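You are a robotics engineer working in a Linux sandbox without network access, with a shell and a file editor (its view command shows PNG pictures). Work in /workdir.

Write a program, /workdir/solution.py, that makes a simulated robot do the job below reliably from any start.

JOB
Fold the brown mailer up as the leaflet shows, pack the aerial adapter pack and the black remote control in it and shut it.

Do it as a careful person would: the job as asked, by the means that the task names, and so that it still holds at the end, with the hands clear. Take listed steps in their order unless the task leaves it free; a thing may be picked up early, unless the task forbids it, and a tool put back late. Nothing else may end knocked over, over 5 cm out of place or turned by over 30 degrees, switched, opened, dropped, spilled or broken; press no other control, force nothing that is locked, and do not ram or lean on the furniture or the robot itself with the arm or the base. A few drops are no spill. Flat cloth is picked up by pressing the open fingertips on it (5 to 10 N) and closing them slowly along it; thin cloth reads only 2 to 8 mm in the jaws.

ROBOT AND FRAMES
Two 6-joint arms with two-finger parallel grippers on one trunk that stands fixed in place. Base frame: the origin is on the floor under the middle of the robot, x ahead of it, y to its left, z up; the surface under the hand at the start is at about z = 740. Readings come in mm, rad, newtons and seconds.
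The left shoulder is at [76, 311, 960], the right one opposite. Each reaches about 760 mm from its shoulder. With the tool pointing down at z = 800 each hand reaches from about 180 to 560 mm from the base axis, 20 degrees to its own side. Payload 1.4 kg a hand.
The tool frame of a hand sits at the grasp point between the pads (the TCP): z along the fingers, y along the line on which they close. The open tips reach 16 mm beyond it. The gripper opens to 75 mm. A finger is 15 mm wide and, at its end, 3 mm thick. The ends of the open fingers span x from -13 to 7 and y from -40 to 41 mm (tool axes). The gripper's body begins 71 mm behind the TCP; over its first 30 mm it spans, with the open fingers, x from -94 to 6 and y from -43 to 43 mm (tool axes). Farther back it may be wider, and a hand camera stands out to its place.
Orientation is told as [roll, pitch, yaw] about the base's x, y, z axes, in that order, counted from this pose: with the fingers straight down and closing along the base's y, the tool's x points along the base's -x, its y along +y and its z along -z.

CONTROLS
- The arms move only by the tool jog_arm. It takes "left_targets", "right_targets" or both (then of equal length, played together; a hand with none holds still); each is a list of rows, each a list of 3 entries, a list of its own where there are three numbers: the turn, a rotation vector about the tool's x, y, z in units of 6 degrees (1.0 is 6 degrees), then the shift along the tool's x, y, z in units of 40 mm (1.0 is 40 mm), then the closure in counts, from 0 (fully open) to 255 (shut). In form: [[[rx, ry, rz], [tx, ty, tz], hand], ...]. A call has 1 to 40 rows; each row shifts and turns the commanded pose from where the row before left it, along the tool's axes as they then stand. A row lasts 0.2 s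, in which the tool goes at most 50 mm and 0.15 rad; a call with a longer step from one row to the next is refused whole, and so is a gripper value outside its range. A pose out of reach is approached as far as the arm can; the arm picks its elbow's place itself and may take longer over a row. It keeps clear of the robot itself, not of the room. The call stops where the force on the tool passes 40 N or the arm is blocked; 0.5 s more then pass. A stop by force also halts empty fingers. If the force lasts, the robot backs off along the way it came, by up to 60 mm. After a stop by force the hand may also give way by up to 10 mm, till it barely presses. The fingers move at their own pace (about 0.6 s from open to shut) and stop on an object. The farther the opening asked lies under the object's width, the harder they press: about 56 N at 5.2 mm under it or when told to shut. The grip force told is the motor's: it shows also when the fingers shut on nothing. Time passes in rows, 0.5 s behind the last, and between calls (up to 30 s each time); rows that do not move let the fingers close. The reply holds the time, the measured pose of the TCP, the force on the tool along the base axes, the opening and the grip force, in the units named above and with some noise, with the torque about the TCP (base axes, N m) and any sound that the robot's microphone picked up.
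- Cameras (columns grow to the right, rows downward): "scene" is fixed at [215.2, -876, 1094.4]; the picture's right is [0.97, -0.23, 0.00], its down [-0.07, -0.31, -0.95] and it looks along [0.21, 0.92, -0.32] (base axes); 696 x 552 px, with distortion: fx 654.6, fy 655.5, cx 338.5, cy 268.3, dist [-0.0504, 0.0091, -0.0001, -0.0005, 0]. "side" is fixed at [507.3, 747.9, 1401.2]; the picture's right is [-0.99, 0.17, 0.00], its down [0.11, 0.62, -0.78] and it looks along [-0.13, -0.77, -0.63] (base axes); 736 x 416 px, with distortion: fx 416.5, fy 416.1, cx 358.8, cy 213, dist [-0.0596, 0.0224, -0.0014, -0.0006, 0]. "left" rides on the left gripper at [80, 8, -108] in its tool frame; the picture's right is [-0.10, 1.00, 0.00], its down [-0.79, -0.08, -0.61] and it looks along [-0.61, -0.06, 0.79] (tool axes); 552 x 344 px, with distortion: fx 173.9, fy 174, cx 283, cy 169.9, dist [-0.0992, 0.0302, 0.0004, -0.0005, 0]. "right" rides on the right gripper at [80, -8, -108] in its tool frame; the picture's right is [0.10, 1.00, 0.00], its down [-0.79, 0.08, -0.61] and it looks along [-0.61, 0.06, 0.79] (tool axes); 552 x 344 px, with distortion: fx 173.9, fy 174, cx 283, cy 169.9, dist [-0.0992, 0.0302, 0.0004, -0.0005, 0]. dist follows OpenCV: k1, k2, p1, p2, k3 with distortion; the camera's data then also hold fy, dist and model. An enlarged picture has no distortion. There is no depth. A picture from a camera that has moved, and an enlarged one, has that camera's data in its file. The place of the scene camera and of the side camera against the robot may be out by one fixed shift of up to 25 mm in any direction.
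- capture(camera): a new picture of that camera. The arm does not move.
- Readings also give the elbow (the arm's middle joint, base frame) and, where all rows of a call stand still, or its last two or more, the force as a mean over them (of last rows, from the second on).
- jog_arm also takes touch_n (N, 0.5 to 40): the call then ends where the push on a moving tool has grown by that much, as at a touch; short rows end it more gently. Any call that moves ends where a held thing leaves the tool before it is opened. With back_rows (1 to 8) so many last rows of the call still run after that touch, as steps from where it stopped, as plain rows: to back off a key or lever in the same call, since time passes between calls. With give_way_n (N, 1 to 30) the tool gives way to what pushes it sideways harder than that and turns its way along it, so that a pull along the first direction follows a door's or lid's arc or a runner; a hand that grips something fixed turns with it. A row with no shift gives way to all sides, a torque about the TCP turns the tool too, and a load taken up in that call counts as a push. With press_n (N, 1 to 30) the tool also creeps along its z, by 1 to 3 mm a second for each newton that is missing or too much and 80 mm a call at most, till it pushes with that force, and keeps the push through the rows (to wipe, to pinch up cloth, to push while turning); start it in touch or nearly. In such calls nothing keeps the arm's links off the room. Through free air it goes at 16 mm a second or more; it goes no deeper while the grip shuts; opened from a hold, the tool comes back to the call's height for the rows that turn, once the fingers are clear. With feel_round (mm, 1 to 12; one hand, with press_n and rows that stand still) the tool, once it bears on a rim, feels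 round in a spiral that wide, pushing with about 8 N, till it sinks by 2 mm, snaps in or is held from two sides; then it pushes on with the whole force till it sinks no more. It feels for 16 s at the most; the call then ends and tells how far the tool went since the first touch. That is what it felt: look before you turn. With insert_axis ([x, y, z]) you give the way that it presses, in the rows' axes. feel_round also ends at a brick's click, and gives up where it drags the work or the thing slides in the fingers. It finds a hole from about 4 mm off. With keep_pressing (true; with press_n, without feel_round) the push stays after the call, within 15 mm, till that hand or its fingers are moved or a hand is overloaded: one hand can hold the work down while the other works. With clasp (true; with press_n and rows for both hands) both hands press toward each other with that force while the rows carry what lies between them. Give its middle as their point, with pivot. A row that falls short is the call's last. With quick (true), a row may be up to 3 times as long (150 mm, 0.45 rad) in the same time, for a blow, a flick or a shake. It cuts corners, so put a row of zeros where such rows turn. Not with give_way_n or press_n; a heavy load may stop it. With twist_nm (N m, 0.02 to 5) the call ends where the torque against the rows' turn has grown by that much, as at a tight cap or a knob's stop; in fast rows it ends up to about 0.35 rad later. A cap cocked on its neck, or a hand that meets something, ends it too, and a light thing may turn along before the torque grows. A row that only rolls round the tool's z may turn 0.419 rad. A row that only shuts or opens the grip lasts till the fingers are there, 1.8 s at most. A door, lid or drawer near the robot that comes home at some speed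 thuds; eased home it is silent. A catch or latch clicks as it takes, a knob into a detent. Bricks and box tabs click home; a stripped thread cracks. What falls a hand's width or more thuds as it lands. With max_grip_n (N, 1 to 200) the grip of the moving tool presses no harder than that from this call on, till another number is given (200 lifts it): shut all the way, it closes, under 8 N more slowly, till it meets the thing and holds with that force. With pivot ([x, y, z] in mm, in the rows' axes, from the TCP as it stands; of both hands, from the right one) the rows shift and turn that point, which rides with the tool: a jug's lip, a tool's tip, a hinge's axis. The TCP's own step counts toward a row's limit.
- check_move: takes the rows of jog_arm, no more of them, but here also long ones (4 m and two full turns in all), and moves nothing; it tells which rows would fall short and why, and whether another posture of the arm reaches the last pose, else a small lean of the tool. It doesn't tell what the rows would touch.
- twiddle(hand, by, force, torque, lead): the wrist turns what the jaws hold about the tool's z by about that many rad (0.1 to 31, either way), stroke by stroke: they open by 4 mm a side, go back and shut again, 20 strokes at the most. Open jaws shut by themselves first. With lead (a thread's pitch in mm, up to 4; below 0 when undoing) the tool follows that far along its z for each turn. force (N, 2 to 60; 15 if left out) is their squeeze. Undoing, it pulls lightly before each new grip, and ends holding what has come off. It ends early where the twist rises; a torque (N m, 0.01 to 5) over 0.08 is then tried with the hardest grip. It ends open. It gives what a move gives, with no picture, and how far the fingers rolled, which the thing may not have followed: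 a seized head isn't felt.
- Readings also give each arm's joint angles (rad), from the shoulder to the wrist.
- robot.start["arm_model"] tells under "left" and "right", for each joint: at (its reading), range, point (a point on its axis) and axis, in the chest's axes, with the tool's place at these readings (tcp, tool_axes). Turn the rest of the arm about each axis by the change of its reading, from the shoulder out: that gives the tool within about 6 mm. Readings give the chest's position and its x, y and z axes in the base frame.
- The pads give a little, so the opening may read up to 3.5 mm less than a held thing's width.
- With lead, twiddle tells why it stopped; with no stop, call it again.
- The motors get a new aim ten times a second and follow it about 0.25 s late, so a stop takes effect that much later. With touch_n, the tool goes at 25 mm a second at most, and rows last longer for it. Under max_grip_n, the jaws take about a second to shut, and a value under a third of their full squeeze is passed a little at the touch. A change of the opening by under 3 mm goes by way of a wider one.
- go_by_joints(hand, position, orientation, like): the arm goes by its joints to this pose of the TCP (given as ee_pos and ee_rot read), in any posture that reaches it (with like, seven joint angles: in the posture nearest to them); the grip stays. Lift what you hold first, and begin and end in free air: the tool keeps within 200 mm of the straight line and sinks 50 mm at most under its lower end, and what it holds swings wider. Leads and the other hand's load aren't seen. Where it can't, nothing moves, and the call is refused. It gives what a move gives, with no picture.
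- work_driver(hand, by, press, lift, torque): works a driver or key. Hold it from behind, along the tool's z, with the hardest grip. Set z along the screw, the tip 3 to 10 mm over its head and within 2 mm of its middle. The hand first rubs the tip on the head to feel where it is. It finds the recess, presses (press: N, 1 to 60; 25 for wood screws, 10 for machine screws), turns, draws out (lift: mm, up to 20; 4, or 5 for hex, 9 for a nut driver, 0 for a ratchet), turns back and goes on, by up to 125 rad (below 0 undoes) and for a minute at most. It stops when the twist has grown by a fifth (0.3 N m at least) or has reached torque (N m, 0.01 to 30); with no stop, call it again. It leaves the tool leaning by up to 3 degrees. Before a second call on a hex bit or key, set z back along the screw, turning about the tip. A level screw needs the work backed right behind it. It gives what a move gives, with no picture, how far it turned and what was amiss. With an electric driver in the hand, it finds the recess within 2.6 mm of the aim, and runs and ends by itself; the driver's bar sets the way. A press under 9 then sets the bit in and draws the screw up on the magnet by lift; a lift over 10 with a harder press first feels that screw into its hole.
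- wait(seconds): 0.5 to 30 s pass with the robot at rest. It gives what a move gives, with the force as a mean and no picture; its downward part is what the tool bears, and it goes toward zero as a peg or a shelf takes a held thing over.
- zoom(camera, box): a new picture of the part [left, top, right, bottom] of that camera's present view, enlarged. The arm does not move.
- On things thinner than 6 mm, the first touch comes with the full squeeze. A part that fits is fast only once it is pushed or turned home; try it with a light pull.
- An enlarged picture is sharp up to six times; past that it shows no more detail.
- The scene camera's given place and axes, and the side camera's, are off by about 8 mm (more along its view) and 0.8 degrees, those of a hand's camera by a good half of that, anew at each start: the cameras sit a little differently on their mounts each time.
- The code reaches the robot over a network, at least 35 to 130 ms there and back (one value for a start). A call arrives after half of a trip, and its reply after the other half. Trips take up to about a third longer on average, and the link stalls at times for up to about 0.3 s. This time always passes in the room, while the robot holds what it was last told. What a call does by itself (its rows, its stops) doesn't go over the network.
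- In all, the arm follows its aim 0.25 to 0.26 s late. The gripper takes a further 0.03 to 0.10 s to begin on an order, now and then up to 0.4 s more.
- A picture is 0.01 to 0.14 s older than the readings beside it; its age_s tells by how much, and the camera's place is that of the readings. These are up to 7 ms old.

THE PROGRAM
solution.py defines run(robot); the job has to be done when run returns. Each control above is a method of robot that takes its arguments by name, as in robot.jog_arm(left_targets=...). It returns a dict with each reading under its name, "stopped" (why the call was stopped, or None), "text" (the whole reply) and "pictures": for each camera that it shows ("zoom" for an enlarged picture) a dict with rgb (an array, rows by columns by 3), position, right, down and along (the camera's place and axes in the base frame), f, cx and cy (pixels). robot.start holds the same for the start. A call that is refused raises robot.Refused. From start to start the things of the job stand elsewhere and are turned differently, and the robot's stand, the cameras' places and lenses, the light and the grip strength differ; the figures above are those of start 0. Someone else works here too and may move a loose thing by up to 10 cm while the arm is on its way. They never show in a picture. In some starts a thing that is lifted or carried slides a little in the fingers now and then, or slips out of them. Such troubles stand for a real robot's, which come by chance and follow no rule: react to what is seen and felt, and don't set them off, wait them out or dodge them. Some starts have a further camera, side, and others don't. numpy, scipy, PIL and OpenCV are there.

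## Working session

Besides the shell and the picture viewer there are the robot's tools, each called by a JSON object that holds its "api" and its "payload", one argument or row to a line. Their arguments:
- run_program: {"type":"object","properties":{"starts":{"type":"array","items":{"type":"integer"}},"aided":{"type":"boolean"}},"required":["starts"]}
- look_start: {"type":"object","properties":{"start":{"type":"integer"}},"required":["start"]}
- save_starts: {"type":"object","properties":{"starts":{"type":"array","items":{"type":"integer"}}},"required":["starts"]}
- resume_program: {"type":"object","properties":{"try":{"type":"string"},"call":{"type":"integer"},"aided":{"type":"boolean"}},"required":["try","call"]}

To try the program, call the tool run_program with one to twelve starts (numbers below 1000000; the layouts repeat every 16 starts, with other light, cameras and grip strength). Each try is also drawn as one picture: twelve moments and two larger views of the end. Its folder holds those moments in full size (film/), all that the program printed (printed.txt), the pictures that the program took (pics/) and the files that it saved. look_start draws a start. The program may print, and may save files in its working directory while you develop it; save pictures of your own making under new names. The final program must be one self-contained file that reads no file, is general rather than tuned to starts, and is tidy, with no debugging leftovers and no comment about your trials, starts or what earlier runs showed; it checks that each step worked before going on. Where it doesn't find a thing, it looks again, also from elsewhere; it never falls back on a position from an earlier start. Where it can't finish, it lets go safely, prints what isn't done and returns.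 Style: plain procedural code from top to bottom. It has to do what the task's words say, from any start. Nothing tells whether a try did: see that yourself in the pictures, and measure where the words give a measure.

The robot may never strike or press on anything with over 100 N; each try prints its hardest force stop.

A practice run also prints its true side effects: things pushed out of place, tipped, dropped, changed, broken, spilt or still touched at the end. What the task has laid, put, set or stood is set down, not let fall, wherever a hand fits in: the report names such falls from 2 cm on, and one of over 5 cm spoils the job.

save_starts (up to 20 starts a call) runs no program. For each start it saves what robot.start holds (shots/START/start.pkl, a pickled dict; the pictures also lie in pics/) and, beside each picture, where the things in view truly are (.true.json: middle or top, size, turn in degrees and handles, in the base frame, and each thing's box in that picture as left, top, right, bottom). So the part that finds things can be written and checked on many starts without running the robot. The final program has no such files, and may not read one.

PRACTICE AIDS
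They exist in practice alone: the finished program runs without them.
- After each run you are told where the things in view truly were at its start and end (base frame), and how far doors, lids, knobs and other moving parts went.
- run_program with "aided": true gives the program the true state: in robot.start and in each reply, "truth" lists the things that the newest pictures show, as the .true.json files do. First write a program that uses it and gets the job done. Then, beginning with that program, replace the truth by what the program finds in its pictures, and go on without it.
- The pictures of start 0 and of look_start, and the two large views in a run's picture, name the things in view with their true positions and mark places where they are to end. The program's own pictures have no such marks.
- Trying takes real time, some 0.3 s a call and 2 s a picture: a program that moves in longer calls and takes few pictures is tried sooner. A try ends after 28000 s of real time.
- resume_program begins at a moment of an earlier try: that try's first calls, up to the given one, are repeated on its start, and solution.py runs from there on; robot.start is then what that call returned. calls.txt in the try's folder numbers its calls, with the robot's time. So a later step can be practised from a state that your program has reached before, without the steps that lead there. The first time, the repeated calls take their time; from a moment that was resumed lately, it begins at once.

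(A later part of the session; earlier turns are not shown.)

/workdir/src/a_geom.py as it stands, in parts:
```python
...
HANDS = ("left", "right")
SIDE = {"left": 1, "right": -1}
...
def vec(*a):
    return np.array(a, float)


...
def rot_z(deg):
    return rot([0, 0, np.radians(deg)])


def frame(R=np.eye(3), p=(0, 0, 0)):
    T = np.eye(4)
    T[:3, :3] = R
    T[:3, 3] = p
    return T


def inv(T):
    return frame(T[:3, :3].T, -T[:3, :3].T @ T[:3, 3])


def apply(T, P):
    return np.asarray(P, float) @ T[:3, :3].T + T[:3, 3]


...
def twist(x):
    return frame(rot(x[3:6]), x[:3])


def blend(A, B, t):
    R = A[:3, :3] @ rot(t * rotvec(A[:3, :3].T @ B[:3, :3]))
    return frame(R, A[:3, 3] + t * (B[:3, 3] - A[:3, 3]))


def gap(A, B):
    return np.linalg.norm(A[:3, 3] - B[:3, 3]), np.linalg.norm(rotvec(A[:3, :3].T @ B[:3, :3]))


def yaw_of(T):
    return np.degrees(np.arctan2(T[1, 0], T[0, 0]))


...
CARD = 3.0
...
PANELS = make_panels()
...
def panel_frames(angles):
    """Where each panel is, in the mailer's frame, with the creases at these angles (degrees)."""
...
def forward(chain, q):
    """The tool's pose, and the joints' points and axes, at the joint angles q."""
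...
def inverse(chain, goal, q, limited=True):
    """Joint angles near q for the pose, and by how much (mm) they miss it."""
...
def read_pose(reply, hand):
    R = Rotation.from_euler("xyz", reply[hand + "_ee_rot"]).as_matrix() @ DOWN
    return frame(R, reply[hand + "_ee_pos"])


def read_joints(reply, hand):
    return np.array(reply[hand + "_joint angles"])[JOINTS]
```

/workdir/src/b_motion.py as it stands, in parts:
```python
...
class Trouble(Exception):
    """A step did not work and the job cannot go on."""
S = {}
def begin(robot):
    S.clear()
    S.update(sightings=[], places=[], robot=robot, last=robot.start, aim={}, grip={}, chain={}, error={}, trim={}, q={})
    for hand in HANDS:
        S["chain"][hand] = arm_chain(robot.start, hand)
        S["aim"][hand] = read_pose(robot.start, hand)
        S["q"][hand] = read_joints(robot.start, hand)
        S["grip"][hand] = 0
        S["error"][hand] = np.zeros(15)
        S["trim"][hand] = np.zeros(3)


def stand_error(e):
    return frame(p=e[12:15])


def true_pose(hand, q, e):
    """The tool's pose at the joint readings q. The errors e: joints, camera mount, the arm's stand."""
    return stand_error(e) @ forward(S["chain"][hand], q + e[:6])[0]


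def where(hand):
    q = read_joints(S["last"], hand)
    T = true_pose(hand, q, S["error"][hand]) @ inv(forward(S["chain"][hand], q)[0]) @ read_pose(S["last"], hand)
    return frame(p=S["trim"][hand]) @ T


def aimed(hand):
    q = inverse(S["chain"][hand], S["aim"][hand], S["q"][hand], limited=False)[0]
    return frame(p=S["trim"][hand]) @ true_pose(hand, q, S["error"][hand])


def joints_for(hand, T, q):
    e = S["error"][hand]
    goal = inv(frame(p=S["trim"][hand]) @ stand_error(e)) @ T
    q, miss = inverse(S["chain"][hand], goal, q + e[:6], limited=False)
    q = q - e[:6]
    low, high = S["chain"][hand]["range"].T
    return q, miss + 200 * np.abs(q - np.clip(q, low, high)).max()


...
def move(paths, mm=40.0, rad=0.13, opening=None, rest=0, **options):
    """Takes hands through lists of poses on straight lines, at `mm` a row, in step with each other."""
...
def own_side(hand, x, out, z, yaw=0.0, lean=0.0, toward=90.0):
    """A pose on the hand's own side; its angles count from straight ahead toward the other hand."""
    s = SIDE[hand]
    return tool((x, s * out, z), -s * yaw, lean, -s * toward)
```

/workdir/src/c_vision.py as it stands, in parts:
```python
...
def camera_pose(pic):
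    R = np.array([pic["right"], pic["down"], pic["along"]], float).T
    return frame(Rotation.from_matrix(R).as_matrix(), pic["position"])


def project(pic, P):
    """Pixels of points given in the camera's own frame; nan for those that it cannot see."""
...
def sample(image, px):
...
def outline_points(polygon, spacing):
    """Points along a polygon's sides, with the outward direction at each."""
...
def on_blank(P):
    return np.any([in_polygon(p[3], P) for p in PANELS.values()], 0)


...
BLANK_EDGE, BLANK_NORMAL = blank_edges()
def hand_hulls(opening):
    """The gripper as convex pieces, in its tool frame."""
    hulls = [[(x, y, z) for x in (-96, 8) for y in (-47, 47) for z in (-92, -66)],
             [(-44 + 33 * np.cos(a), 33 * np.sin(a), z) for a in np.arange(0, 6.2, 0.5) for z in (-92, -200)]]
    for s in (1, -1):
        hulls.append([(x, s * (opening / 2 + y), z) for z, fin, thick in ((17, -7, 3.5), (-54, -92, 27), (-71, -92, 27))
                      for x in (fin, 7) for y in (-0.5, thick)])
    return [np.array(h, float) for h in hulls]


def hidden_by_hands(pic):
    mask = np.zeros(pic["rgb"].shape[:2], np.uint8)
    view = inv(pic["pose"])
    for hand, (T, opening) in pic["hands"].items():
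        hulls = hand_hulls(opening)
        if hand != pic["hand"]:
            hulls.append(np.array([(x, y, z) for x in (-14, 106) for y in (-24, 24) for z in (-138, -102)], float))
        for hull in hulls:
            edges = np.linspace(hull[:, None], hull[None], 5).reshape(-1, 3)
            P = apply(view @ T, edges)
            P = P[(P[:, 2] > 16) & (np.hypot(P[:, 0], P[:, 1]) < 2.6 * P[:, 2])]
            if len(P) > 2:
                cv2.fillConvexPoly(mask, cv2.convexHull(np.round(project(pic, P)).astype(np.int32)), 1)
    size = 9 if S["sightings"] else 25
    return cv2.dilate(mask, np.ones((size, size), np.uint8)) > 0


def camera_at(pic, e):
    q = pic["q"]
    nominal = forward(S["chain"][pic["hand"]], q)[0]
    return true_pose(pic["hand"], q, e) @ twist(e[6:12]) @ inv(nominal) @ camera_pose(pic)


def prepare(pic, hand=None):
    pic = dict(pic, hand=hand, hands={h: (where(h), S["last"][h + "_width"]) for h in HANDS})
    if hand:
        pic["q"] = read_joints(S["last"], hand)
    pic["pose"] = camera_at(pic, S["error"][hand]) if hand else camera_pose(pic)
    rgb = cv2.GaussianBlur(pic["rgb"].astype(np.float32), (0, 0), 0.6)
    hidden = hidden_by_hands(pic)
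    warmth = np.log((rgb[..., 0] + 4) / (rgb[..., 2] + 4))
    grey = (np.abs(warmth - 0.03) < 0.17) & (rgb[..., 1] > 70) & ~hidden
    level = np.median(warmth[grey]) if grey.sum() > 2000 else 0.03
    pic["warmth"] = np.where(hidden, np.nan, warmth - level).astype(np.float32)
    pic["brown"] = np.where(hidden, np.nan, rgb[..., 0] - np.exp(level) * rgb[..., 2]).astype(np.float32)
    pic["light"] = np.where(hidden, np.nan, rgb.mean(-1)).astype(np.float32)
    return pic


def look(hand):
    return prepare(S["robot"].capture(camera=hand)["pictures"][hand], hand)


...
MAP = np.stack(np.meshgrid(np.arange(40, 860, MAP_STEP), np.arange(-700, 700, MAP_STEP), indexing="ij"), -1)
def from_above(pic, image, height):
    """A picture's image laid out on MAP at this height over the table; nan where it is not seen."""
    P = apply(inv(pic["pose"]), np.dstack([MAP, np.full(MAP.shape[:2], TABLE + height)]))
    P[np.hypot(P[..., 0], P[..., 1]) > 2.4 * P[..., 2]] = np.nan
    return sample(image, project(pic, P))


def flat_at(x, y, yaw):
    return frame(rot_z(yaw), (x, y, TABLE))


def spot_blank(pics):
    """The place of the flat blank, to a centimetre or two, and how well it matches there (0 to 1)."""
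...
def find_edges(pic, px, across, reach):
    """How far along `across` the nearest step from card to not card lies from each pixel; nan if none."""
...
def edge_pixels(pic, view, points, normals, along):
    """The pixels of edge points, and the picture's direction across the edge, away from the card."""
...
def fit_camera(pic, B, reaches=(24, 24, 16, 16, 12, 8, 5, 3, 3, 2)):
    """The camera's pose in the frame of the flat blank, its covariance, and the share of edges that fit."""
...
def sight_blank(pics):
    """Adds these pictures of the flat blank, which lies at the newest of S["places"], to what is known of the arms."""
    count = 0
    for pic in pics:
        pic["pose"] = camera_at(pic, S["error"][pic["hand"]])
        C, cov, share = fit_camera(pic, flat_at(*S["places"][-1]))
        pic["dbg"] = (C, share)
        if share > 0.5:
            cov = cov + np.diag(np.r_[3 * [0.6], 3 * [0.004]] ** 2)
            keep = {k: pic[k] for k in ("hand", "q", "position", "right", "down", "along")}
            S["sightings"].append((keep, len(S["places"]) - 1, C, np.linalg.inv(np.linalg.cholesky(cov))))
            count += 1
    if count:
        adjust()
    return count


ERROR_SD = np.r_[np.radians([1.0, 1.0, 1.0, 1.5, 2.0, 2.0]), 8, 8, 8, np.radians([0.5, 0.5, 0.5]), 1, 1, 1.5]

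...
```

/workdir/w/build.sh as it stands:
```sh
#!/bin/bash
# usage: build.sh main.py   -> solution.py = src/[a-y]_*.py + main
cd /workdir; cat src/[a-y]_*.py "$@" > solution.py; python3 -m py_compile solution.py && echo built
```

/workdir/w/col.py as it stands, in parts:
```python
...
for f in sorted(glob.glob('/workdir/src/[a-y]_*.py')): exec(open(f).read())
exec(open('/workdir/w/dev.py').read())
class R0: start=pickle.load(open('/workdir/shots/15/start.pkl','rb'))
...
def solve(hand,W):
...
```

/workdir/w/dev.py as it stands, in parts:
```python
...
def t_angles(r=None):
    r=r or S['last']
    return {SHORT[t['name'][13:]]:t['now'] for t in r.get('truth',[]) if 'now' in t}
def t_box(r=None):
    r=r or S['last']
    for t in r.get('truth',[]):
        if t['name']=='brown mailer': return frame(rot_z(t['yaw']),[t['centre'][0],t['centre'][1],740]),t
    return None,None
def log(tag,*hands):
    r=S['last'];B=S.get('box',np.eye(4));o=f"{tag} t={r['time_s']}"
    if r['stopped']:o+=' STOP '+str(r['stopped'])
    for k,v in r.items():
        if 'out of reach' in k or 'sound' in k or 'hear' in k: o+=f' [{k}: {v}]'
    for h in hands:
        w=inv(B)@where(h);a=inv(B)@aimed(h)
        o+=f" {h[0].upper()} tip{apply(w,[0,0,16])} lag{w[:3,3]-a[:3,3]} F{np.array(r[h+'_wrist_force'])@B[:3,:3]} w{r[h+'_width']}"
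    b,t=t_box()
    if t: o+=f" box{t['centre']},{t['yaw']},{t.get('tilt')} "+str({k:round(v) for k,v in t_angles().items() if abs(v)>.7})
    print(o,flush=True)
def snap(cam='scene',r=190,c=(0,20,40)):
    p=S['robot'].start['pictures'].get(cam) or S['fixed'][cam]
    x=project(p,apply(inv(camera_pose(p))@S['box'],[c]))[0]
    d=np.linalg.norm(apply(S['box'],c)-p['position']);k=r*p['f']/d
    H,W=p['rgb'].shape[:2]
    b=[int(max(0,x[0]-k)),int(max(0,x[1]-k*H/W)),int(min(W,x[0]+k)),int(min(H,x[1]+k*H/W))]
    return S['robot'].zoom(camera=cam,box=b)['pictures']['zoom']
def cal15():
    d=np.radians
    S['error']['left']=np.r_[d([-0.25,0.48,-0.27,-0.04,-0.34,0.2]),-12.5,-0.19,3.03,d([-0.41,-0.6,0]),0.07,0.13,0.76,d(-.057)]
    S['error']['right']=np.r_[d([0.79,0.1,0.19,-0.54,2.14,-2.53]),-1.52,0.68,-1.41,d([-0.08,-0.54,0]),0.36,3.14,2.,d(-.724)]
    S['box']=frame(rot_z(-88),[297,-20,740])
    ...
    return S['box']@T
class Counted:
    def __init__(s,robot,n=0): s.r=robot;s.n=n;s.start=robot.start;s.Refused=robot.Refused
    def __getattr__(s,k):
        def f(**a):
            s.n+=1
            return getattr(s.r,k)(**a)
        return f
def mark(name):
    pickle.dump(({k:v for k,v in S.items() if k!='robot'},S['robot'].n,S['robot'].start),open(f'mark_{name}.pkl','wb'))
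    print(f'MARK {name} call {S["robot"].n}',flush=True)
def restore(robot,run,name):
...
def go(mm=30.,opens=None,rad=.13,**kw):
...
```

```bash
cd /workdir; python3 - <<'EOF'
s=open('src/c_vision.py').read()
i=s.index('ERROR_SD =')
s=s[:i]+'''ERROR_MEAN = np.r_[np.radians([0, -0.5, 0.8]), np.zeros(12)]
ERROR_SD = np.r_[np.radians([0.6, 0.3, 0.5, 3.0, 2.0, 3.0]), 6, 6, 6, np.radians([0.4, 0.4, 0.3]), 4, 4, 4]


def slope(f, x, step):
    y = f(x)
    return y, np.array([f(x + d) - y for d in np.diag(step)]).T / step


def adjust():
    """Fits the errors of both arms and the blank's places to all sightings."""
    x = np.r_[S["error"]["left"], S["error"]["right"], np.ravel(S["places"])]
    step = np.r_[ERROR_SD, 1, 1, 1] * 1e-3
    for _ in range(3):
        H, g = 1e-4 * np.eye(len(x)), np.zeros(len(x))
        terms = []
        for i, hand in enumerate(HANDS):
            def prior(e):
                off = true_pose(hand, S["usual"][hand], e) - forward(S["chain"][hand], S["usual"][hand])[0]
                return (np.r_[e[:12], off[:3, 3]] - ERROR_MEAN) / ERROR_SD
            own = np.arange(15) + 15 * i
            terms.append((own, *slope(prior, x[own], step[:15]), 1.0))
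        for pic, place, C, whiten in S["sightings"]:
            def miss(e):
                D = inv(flat_at(*e[15:]) @ C) @ camera_at(pic, e)
                return whiten @ np.r_[D[:3, 3], cv2.Rodrigues(D[:3, :3])[0][:, 0]]
            own = np.r_[np.arange(15) + 15 * HANDS.index(pic["hand"]), np.arange(3) + 30 + 3 * place]
            r, J = slope(miss, x[own], step)
            terms.append((own, r, J, (1 + r @ r / 20) ** -0.5))
        for own, r, J, weight in terms:
            H[np.ix_(own, own)] += weight * J.T @ J
            g[own] += weight * J.T @ r
        x = x - np.linalg.solve(H, g)
    S["error"] = {hand: x[15 * i:15 * i + 15] for i, hand in enumerate(HANDS)}
    S["places"] = list(x[30:].reshape(-1, 3))
    S["box"] = flat_at(*S["places"][-1])
    S["dbg"] = np.array([t[1] for t in terms[2:]])
'''
s=s.replace('''    q = pic["q"]
    nominal = forward(S["chain"][pic["hand"]], q)[0]
    return true_pose(pic["hand"], q, e) @ twist(e[6:12]) @ inv(nominal) @ camera_pose(pic)
''','''    return true_pose(pic["hand"], pic["q"], e) @ twist(e[6:12]) @ pic["mount"]
''')
s=s.replace('''        pic["q"] = read_joints(S["last"], hand)
''','''        pic["q"] = read_joints(S["last"], hand)
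        pic["mount"] = inv(forward(S["chain"][hand], pic["q"])[0]) @ camera_pose(pic)
''')
s=s.replace('''("hand", "q", "position", "right", "down", "along")''','''("hand", "q", "mount")''')
s=s.replace("for x in (-96, 8) for y in (-47, 47) for z in (-92, -66)]","for x in (-94, 6) for y in (-43, 43) for z in (-92, -69)]")
s=s.replace("((17, -7, 3.5), (-54, -92, 27), (-71, -92, 27))","((16, -6, 3), (-54, -86, 24), (-71, -90, 24))")
s=s.replace("size = 9 if S","size = 7 if S")
open('src/c_vision.py','w').write(s)
s=open('src/b_motion.py').read()
s=s.replace('''        S["trim"][hand] = np.zeros(3)
''','''        S["usual"][hand] = inverse(S["chain"][hand], own_side(hand, 350, 150, 800), S["q"][hand])[0]
''').replace('trim={}','usual={}')
s=s.replace('''def stand_error(e):
    return frame(p=e[12:15])


''','')
s=s.replace('stand_error(e) @ forward','frame(p=e[12:15]) @ forward')
s=s.replace('''    T = true_pose(hand, q, S["error"][hand]) @ inv(forward(S["chain"][hand], q)[0]) @ read_pose(S["last"], hand)
    return frame(p=S["trim"][hand]) @ T''','''    return true_pose(hand, q, S["error"][hand]) @ inv(forward(S["chain"][hand], q)[0]) @ read_pose(S["last"], hand)''')
s=s.replace('''    return frame(p=S["trim"][hand]) @ true_pose(hand, q, S["error"][hand])''','''    return true_pose(hand, q, S["error"][hand])''')
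s=s.replace('''    goal = inv(frame(p=S["trim"][hand]) @ stand_error(e)) @ T''','''    goal = frame(p=-e[12:15]) @ T''')
open('src/b_motion.py','w').write(s)
EOF
cat > w/t2.py <<'EOF'
exec(open('/workdir/w/col.py').read())
np.set_printoptions(precision=2)
ims=[]
for d in sorted(glob.glob('runs/014*')):
    data,st,lg_=pickle.load(open(d+'/cal.pkl','rb'))
    class R: start=st
    begin(R);t0=time.time()
    def pics(i):
        S['last']=data[i][0];return [prepare(p,h) for h,p in data[i][1].items()]
    P=pics(0)+pics(1)
    B,sc=spot_blank(P);T=t_box(st)[0]
    S['places'].append(vec(*B[:2,3],yaw_of(B)))
    sight_blank(P)
    for i in (3,5,6,4):
        P=pics(i);n=sight_blank(P)
        print(i,n,S['places'][0]-[*T[:2,3],yaw_of(T)],round(time.time()-t0,1))
    # hold-out check
    for i in (2,7,8,9):
        for p in pics(i):
            C,cov,sh=fit_camera(p,S['box']);X=inv(p['pose'])@where(p['hand'])
            print('   holdout',i,p['hand'][0],(apply(S['box']@C@X,[0,0,16])-apply(where(p['hand']),[0,0,16])).round(1),end='')
        print()
    print('chi',np.sqrt((S['dbg']**2).mean(1)))
    row=[]
    for p in pics(0)+pics(1):
        rgb=p['rgb'].astype('f4');rgb[np.isnan(p['light'])]=np.nan
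        row.append(np.nan_to_num(from_above(p,rgb,0))[::-1,::-1,::-1].astype('u1'))
    ims.append(np.hstack(row))
cv2.imwrite('w/m.png',cv2.resize(np.vstack(ims),None,fx=1.35,fy=1.35))
EOF
python3 w/t2.py
```

```text
3 2 [-2.36  1.5   0.15] 1.9
5 2 [-2.76  2.13  0.29] 2.5
6 2 [-1.69  2.29  0.31] 3.1
4 2 [-1.32  2.12  0.25] 3.8
   holdout 2 l [-0.   0.6 -0.5]   holdout 2 r [-0.3 -0.   0.1]
   holdout 7 l [0.2 0.3 0.1]   holdout 7 r [ 0.7 -0.7  1.1]
   holdout 8 l [-0.   0.5 -0.2]   holdout 8 r [-0.7  0.1  0.2]
   holdout 9 l [-0.2  0.8 -0. ]   holdout 9 r [ 0.4 -0.8  0.1]
chi [0.97 1.11 0.35 0.74 0.4  0.41 0.51 0.61 0.66 0.8  0.4  0.55]
3 2 [ 0.73 -1.09 -0.28] 2.5
5 2 [ 0.28 -1.42 -0.45] 3.1
6 2 [ 0.34 -0.98 -0.37] 3.7
4 2 [ 0.42 -0.99 -0.39] 4.3
   holdout 2 l [ 0.1  0.1 -0. ]   holdout 2 r [ 0.2 -0.2  0.3]
   holdout 7 l [0.9 0.1 0.3]   holdout 7 r [ 0.7 -0.   0.2]
   holdout 8 l [-0.8  0.1 -0.3]   holdout 8 r [0.1 0.1 0.5]
   holdout 9 l [-0.6 -0.1  0.6]   holdout 9 r [ 0.5 -0.2  0.4]
chi [0.92 0.76 0.21 0.45 0.44 0.43 0.52 0.36 0.44 0.4  0.26 0.25]
3 2 [  0.15  -2.87 360.5 ] 2.0
5 2 [  0.54  -2.79 360.64] 2.6
6 2 [  1.02  -2.49 360.68] 3.2
4 2 [  1.46  -2.36 360.64] 3.8
   holdout 2 l [-0.5 -0.3 -0.3]   holdout 2 r [-0.3 -0.3 -0.1]
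   holdout 7 l [0.3 0.2 0.8]   holdout 7 r [ 0.6 -0.3  0.2]
   holdout 8 l [ 0.2 -0.3 -1.2]   holdout 8 r [-0.7  0.   0.5]
   holdout 9 l [ 0.   0.3 -0.5]   holdout 9 r [ 0.1 -0.6 -0.1]
chi [0.94 0.9  0.41 0.61 0.38 0.43 0.37 0.4  0.42 0.44 0.28 0.67]
3 2 [-0.36 -0.46  0.39] 2.3
5 2 [-0.72  0.11  0.56] 2.9
6 2 [-0.29  0.27  0.56] 3.6
4 2 [0.03 0.18 0.53] 4.3
   holdout 2 l [ 0.2 -0.   0. ]   holdout 2 r [0.1 0.1 0.5]
   holdout 7 l [0.7 0.1 0.2]   holdout 7 r [ 1.1 -0.2  0.9]
   holdout 8 l [-0.1  0.2  0.5]   holdout 8 r [ 0.2 -1.2  0.3]
   holdout 9 l [ 0.4  0.8 -0. ]   holdout 9 r [ 0.6 -0.4 -0.4]
chi [0.98 0.92 0.34 0.74 0.49 0.33 0.48 0.45 0.56 0.56 0.27 0.46]
```

View /workdir/w/m.png

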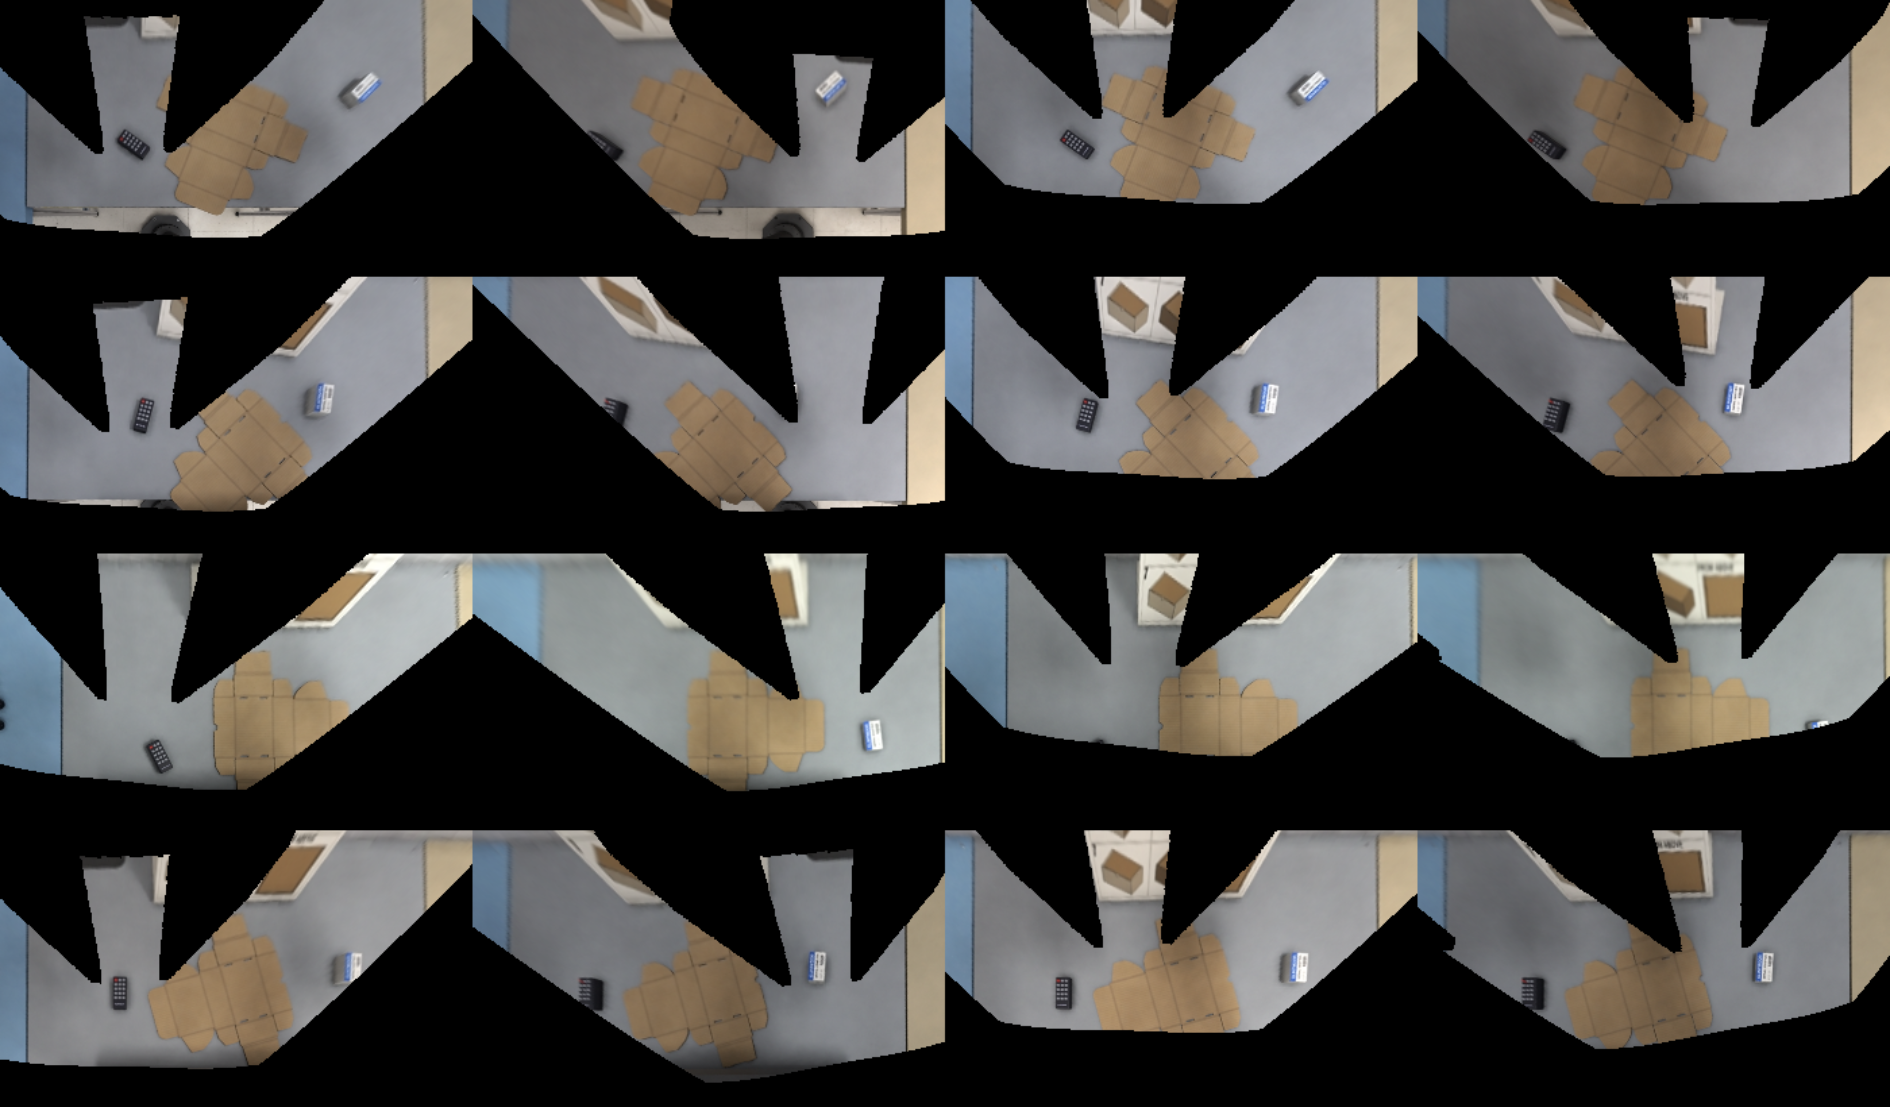

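```bash
cd /workdir
cat >> src/c_vision.py <<'EOF'


PLAIN = {"f": 100.0, "cx": 220.0, "cy": 140.0}
PLAIN_RAYS = np.dstack([*np.meshgrid((np.arange(440) - 220) / 100, (np.arange(280) - 140) / 100), np.ones((280, 440))])
PANEL_EDGES = {name: outline_points(panel[3], 4.0) for name, panel in PANELS.items()}


def silhouette(view, frames):
    """The mailer as the camera PLAIN would see it."""
    mask = np.zeros(PLAIN_RAYS.shape[:2], np.uint8)
    for name, T in frames.items():
        polygon = np.array(PANELS[name][3])
        P = apply(view @ T, np.c_[polygon, np.full(len(polygon), CARD / 2)])
        if P[:, 2].min() < 20:
            P = np.linspace(P, np.roll(P, -1, 0), 30, axis=1).reshape(-1, 3)
            P = P[P[:, 2] >= 20]
        if len(P) > 2:
            cv2.fillPoly(mask, [np.round(8 * project(PLAIN, P)).astype(np.int32)], 1, shift=3)
    return mask


def card_votes(pic):
    """For each pixel of PLAIN: above 0 where the picture shows card, below where it does not."""
    if "votes" not in pic:
        card = np.clip((pic["warmth"] - 0.21) / 0.1, -1, 1) * np.clip(pic["light"] / 30 - 0.3, 0, 1)
        votes = np.nan_to_num(sample(card.astype(np.float32), project(pic, 100 * PLAIN_RAYS)))
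        pic["votes"] = (votes / np.linalg.norm(PLAIN_RAYS, axis=-1) ** 3).astype(np.float32)
    return pic["votes"]


def overlap(pics, B, angles):
    frames = panel_frames(angles)
    return sum(float((card_votes(pic) * silhouette(inv(pic["pose"]) @ B, frames)).sum()) for pic in pics)


def search_mailer(pics, B, angles, ranges):
    """Moves the mailer and turns the creases in `ranges` till it covers the card in the pictures best."""
    angles = dict(angles)
    best = overlap(pics, B, angles)
    for size in (16, 8, 4):
        for name, (low, high) in ranges.items():
            tried = np.arange(low, high + 1, 8.0) if size == 16 else np.clip(angles.get(name, 0) + vec(-size, size) / 2, low, high)
            for angle in tried:
                score = overlap(pics, B, {**angles, name: angle})
                if score > best + 2:
                    best, angles[name] = score, angle
        for _ in range(8):
            shifts = [B @ frame(rot_z(s * d[2] * size / 3), s * size * vec(*d[:2], 0)) for d in np.eye(3) for s in (1, -1)]
            scores = [overlap(pics, C, angles) for C in shifts]
            if max(scores) < best + 2:
                break
            best, B = max(scores), shifts[int(np.argmax(scores))]
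    return B, angles


def outline_seen(pic, view, frames):
    """For each panel, the points of its edge that border on something else than card in this picture."""
    mask = silhouette(view, frames).astype(np.float32)
    out = {}
    for name, (points, normals) in PANEL_EDGES.items():
        V = view @ frames[name]
        face = CARD * (inv(V)[2, 3] > CARD / 2)
        points, normals = np.c_[points, np.full(len(points), face)], np.c_[normals, np.zeros(len(points))]
        along = np.cross((0, 0, 1.0), normals)
        plain, across = edge_pixels(PLAIN, V, points, normals, along)
        free = sample(mask, plain + 2.5 * across) < 0.2
        px, across = edge_pixels(pic, V, points, normals, along)
        free &= np.isfinite(sample(pic["brown"], px))
        if free.any():
            out[name] = (points[free], px[free], across[free])
    return out


def fit_mailer(pics, B, angles, free, reaches=(10, 8, 5, 3, 3, 2)):
    """Fits the mailer's place and the creases named in `free` to its outline. Also tells the share that fits."""
    sd = np.r_[20, 20, 8, np.full(len(free), 10.0), np.tile(np.r_[3 * [0.6], 3 * [0.004]], len(pics))]
    n = 3 + len(free)

    def state(x):
        x = x * sd
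        now = {**angles, **{name: angles.get(name, 0.0) + d for name, d in zip(free, x[3:n])}}
        return B @ frame(rot_z(x[2]), (*x[:2], 0)), now, [pic["pose"] @ twist(d) for pic, d in zip(pics, x[n:].reshape(-1, 6))]

    x, share = np.zeros(len(sd)), 0.0
    for reach in reaches:
        placed, now, cameras = state(x)
        frames = panel_frames(now)
        edges = [(i, name, *edge) for i, pic in enumerate(pics)
                 for name, edge in outline_seen(pic, inv(cameras[i]) @ placed, frames).items()]
        if not edges:
            break
        miss = np.concatenate([find_edges(pics[i], px, across, reach) for i, _, _, px, across in edges])

        def shifts(y):
            placed, now, cameras = state(y)
            frames, views = panel_frames(now), [inv(C) @ placed for C in cameras]
            return np.concatenate([((project(pics[i], apply(views[i] @ frames[name], points)) - px) * across).sum(1)
                                   for i, name, points, px, across in edges])
        ok = np.isfinite(miss)
        share = np.mean(np.abs(np.nan_to_num(miss, nan=9)) < 1.3)
        J, miss, d = np.nan_to_num(slope(shifts, x, np.full(len(x), 1e-3))[1][ok]), miss[ok], np.zeros(len(x))
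        for _ in range(6):
            weight = 0.3 / (1 + ((miss - J @ d) / max(0.6, reach / 5)) ** 2)
            H = J.T @ (J * weight[:, None]) + np.eye(len(x))
            d = np.linalg.solve(H, J.T @ (weight * miss) - x)
        x = x + d
    return (*state(x)[:2], share)
EOF
cat > src/d_steps.py <<'EOF'

# ---------------------------------------------------------------- finding and placing the blank

SURVEY = [(300, 330, 970, 0), (400, 170, 970, 0)]
GAUGING = [(330, 150, 820, 90), (380, 130, 810, 0, 60), (400, 110, 800, 0, 25, 0), (380, 110, 800, 90, 45)]


def must(why):
    if why:
        raise Trouble(f"a move was cut short: {why}")


def both_look(*pose):
    must(move({hand: [own_side(hand, *pose)] for hand in HANDS}, opening={hand: 75 for hand in HANDS}, rest=1))
    return [look(hand) for hand in HANDS]


def find_blank(pics):
    B, match = spot_blank(pics)
    S["places"].append(vec(*B[:2, 3], yaw_of(B)))
    if match < 0.35 or not sight_blank(pics):
        raise Trouble("the flat mailer was not found")


def survey():
    pics = both_look(*SURVEY[0]) + both_look(*SURVEY[1])
    find_blank(pics)
    for pose in GAUGING:
        sight_blank(both_look(*pose))
    for pic in pics:
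        pic["pose"] = camera_at(pic, S["error"][pic["hand"]])
    return pics


def table_light(pic):
    """The picture's brightness from above, as a multiple of the table's."""
    light, warmth = from_above(pic, pic["light"], 0), from_above(pic, pic["warmth"], 0)
    bare = (np.abs(warmth) < 0.08) & (np.abs(MAP[..., 0] - 430) < 150) & (np.abs(MAP[..., 1]) < 450)
    return light / np.median(light[bare]) if bare.sum() > 200 else light * np.nan


def leaflet_foot(pics):
    """How far ahead the leaflet's stand begins."""
    white = np.max([np.nan_to_num(table_light(pic)) > 1.22 for pic in pics], 0)
    white = cv2.morphologyEx(white.astype(np.uint8), cv2.MORPH_OPEN, np.ones((2, 12), np.uint8))
    x = MAP[..., 0][(white > 0) & (MAP[..., 0] > 540) & (np.abs(MAP[..., 1]) < 150)]
    return x.min() if len(x) else 600.0


def drag_path(A, B, far):
    """Places for the blank from A to B on which it stays short of x = far."""
    far = max(far, apply(A, BLANK_EDGE)[:, 0].max())
    path = []
    for t in np.linspace(0, 1, 25):
        T = blend(A @ frame(p=(0, 45, 0)), B @ frame(p=(0, 45, 0)), t) @ frame(p=(0, -45, 0))
        T[0, 3] -= max(0, apply(T, BLANK_EDGE)[:, 0].max() - far)
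        path.append(T)
    return path


def drag_grips(path):
    """Two points of the blank, as far apart as can be, that the hands can follow along the path."""
    grid = np.stack(np.meshgrid(np.arange(-210, 211, 15.0), np.arange(-105, 271, 15.0)), -1).reshape(-1, 2)
    ring = 16 * np.array([(np.cos(a), np.sin(a)) for a in np.arange(8) * np.pi / 4])
    grid = grid[on_blank(grid[:, None] + ring).all(1)]
    grid = np.c_[grid, np.zeros(len(grid))]
    tracks = np.array([apply(T, grid) for T in path])
    good = {}
    for hand in HANDS:
        reach = np.hypot(tracks[..., 0] - 76, tracks[..., 1] - 311 * SIDE[hand])
        good[hand] = np.flatnonzero(((tracks[..., 0] > 285) & (reach > 230) & (reach < 500)).all(0))
    if not len(good["left"]) or not len(good["right"]):
        return None
    apart = (tracks[:, good["left"], None, 1] - tracks[:, None, good["right"], 1]).min(0)
    i, j = np.unravel_index(apart.argmax(), apart.shape)
    return {"left": grid[good["left"][i]], "right": grid[good["right"][j]]} if apart[i, j] > 125 else None


def drag_blank(goal, far):
    """Slides the flat blank to its working place under the fingertips of both hands."""
    for _ in range(6):
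        d, a = gap(S["box"], goal)
        if d < 18 and a < 0.12:
            return
        path, grips = drag_path(S["box"], goal, far), None
        while len(path) > 2 and not (grips := drag_grips(path)):
            path = path[:-2]
        if not grips:
            break

        def tips(T, height, hand):
            x, y, z = apply(T, grips[hand])
            return own_side(hand, x, SIDE[hand] * y, z + height, 0, 20) @ frame(p=(0, 0, -16))
        must(move({hand: [tips(path[0], 50, hand)] for hand in HANDS}, opening={hand: 0 for hand in HANDS}))
        must(move({hand: [tips(path[0], 12, hand), tips(path[0], -12, hand)] + [tips(T, -12, hand) for T in path[::2]]
                   + [tips(path[-1], 40, hand)] for hand in HANDS}, mm=15))
        pics = both_look(350, 140, 900, 0)
        B = search_mailer(pics, path[-1], {}, {})[0]
        S["places"].append(vec(*B[:2, 3], yaw_of(B)))
        if not sight_blank(pics):
            find_blank(pics + both_look(*SURVEY[0]))
        note("dragged", path[-1])
    raise Trouble("the flat mailer could not be slid into place")
EOF
python3 - <<'EOF'
s=open('w/dev.py').read()
s=s[:s.index('def log(')]+s[s.index('def snap('):s.index('def cal15')]+s[s.index('class Counted'):s.index('def go(')]
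s+='''LOG=[]
def note(t,want=None):
    r=S['last'];B=S['box'];o=f"{t} t={r['time_s']:.0f}"
    if r['stopped']:o+=' STOP '+str(r['stopped'])[:90]
    for k,v in r.items():
        if 'out of reach' in k or 'sound' in k or 'hear' in k: o+=f' [{k[:25]}: {v}]'
    for h in HANDS:
        w=inv(B)@where(h)
        o+=f" {h[0].upper()}{np.round(apply(w,(0,0,16))).astype(int)}F{np.round(np.array(r[h+'_wrist_force'])@B[:3,:3]).astype(int)}w{r[h+'_width']:.0f}".replace('  ',' ').replace('[ ','[')
    b,t=t_box()
    if t:
        D=inv(B)@b
        o+=f" off{D[0,3]:.0f},{D[1,3]:.0f},{yaw_of(D):.0f},z{t['centre'][2]-741:.0f},t{t.get('tilt')} "+' '.join(f"{k.replace(' ear','E')}={v:.0f}" for k,v in sorted(t_angles().items()) if abs(v)>2.5)
    if want is not None: D=inv(want)@B;o+=f" vs wanted {D[0,3]:.0f},{D[1,3]:.0f},{yaw_of(D):.0f}"
    with open('log.txt','a') as f: f.write(o+'\\n')
def say(*a):
    with open('log.txt','a') as f: print(*a,file=f)
'''
s=s.replace("""    print(f'MARK {name} call {S["robot"].n}',flush=True)""","""    say(f'MARK {name} call {S["robot"].n}')""")
open('w/dev.py','w').write(s)
EOF
cat > w/e5.py <<'EOF'
def run(robot):
    robot=Counted(robot);begin(robot)
    pics=survey();foot=leaflet_foot(pics);say('foot',foot);note('start')
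    s=1 if S['box'][1,1]>0 else -1
    drag_blank(flat_at(min(400,foot-250),-83*s,90*s-90),foot-20)
    mark('placed')
EOF
w/build.sh w/dev.py w/e5.py
cat > w/logs.sh <<'EOF'
#!/bin/bash
n=$(ls -d /workdir/runs/* | tail -1 | sed 's/.*runs\///; s/_.*//')
for d in /workdir/runs/${1:-$n}_*; do echo "== $d"; cat $d/log.txt | cut -c1-${2:-230}; done
EOF
chmod +x w/logs.sh
```

```text
built
```

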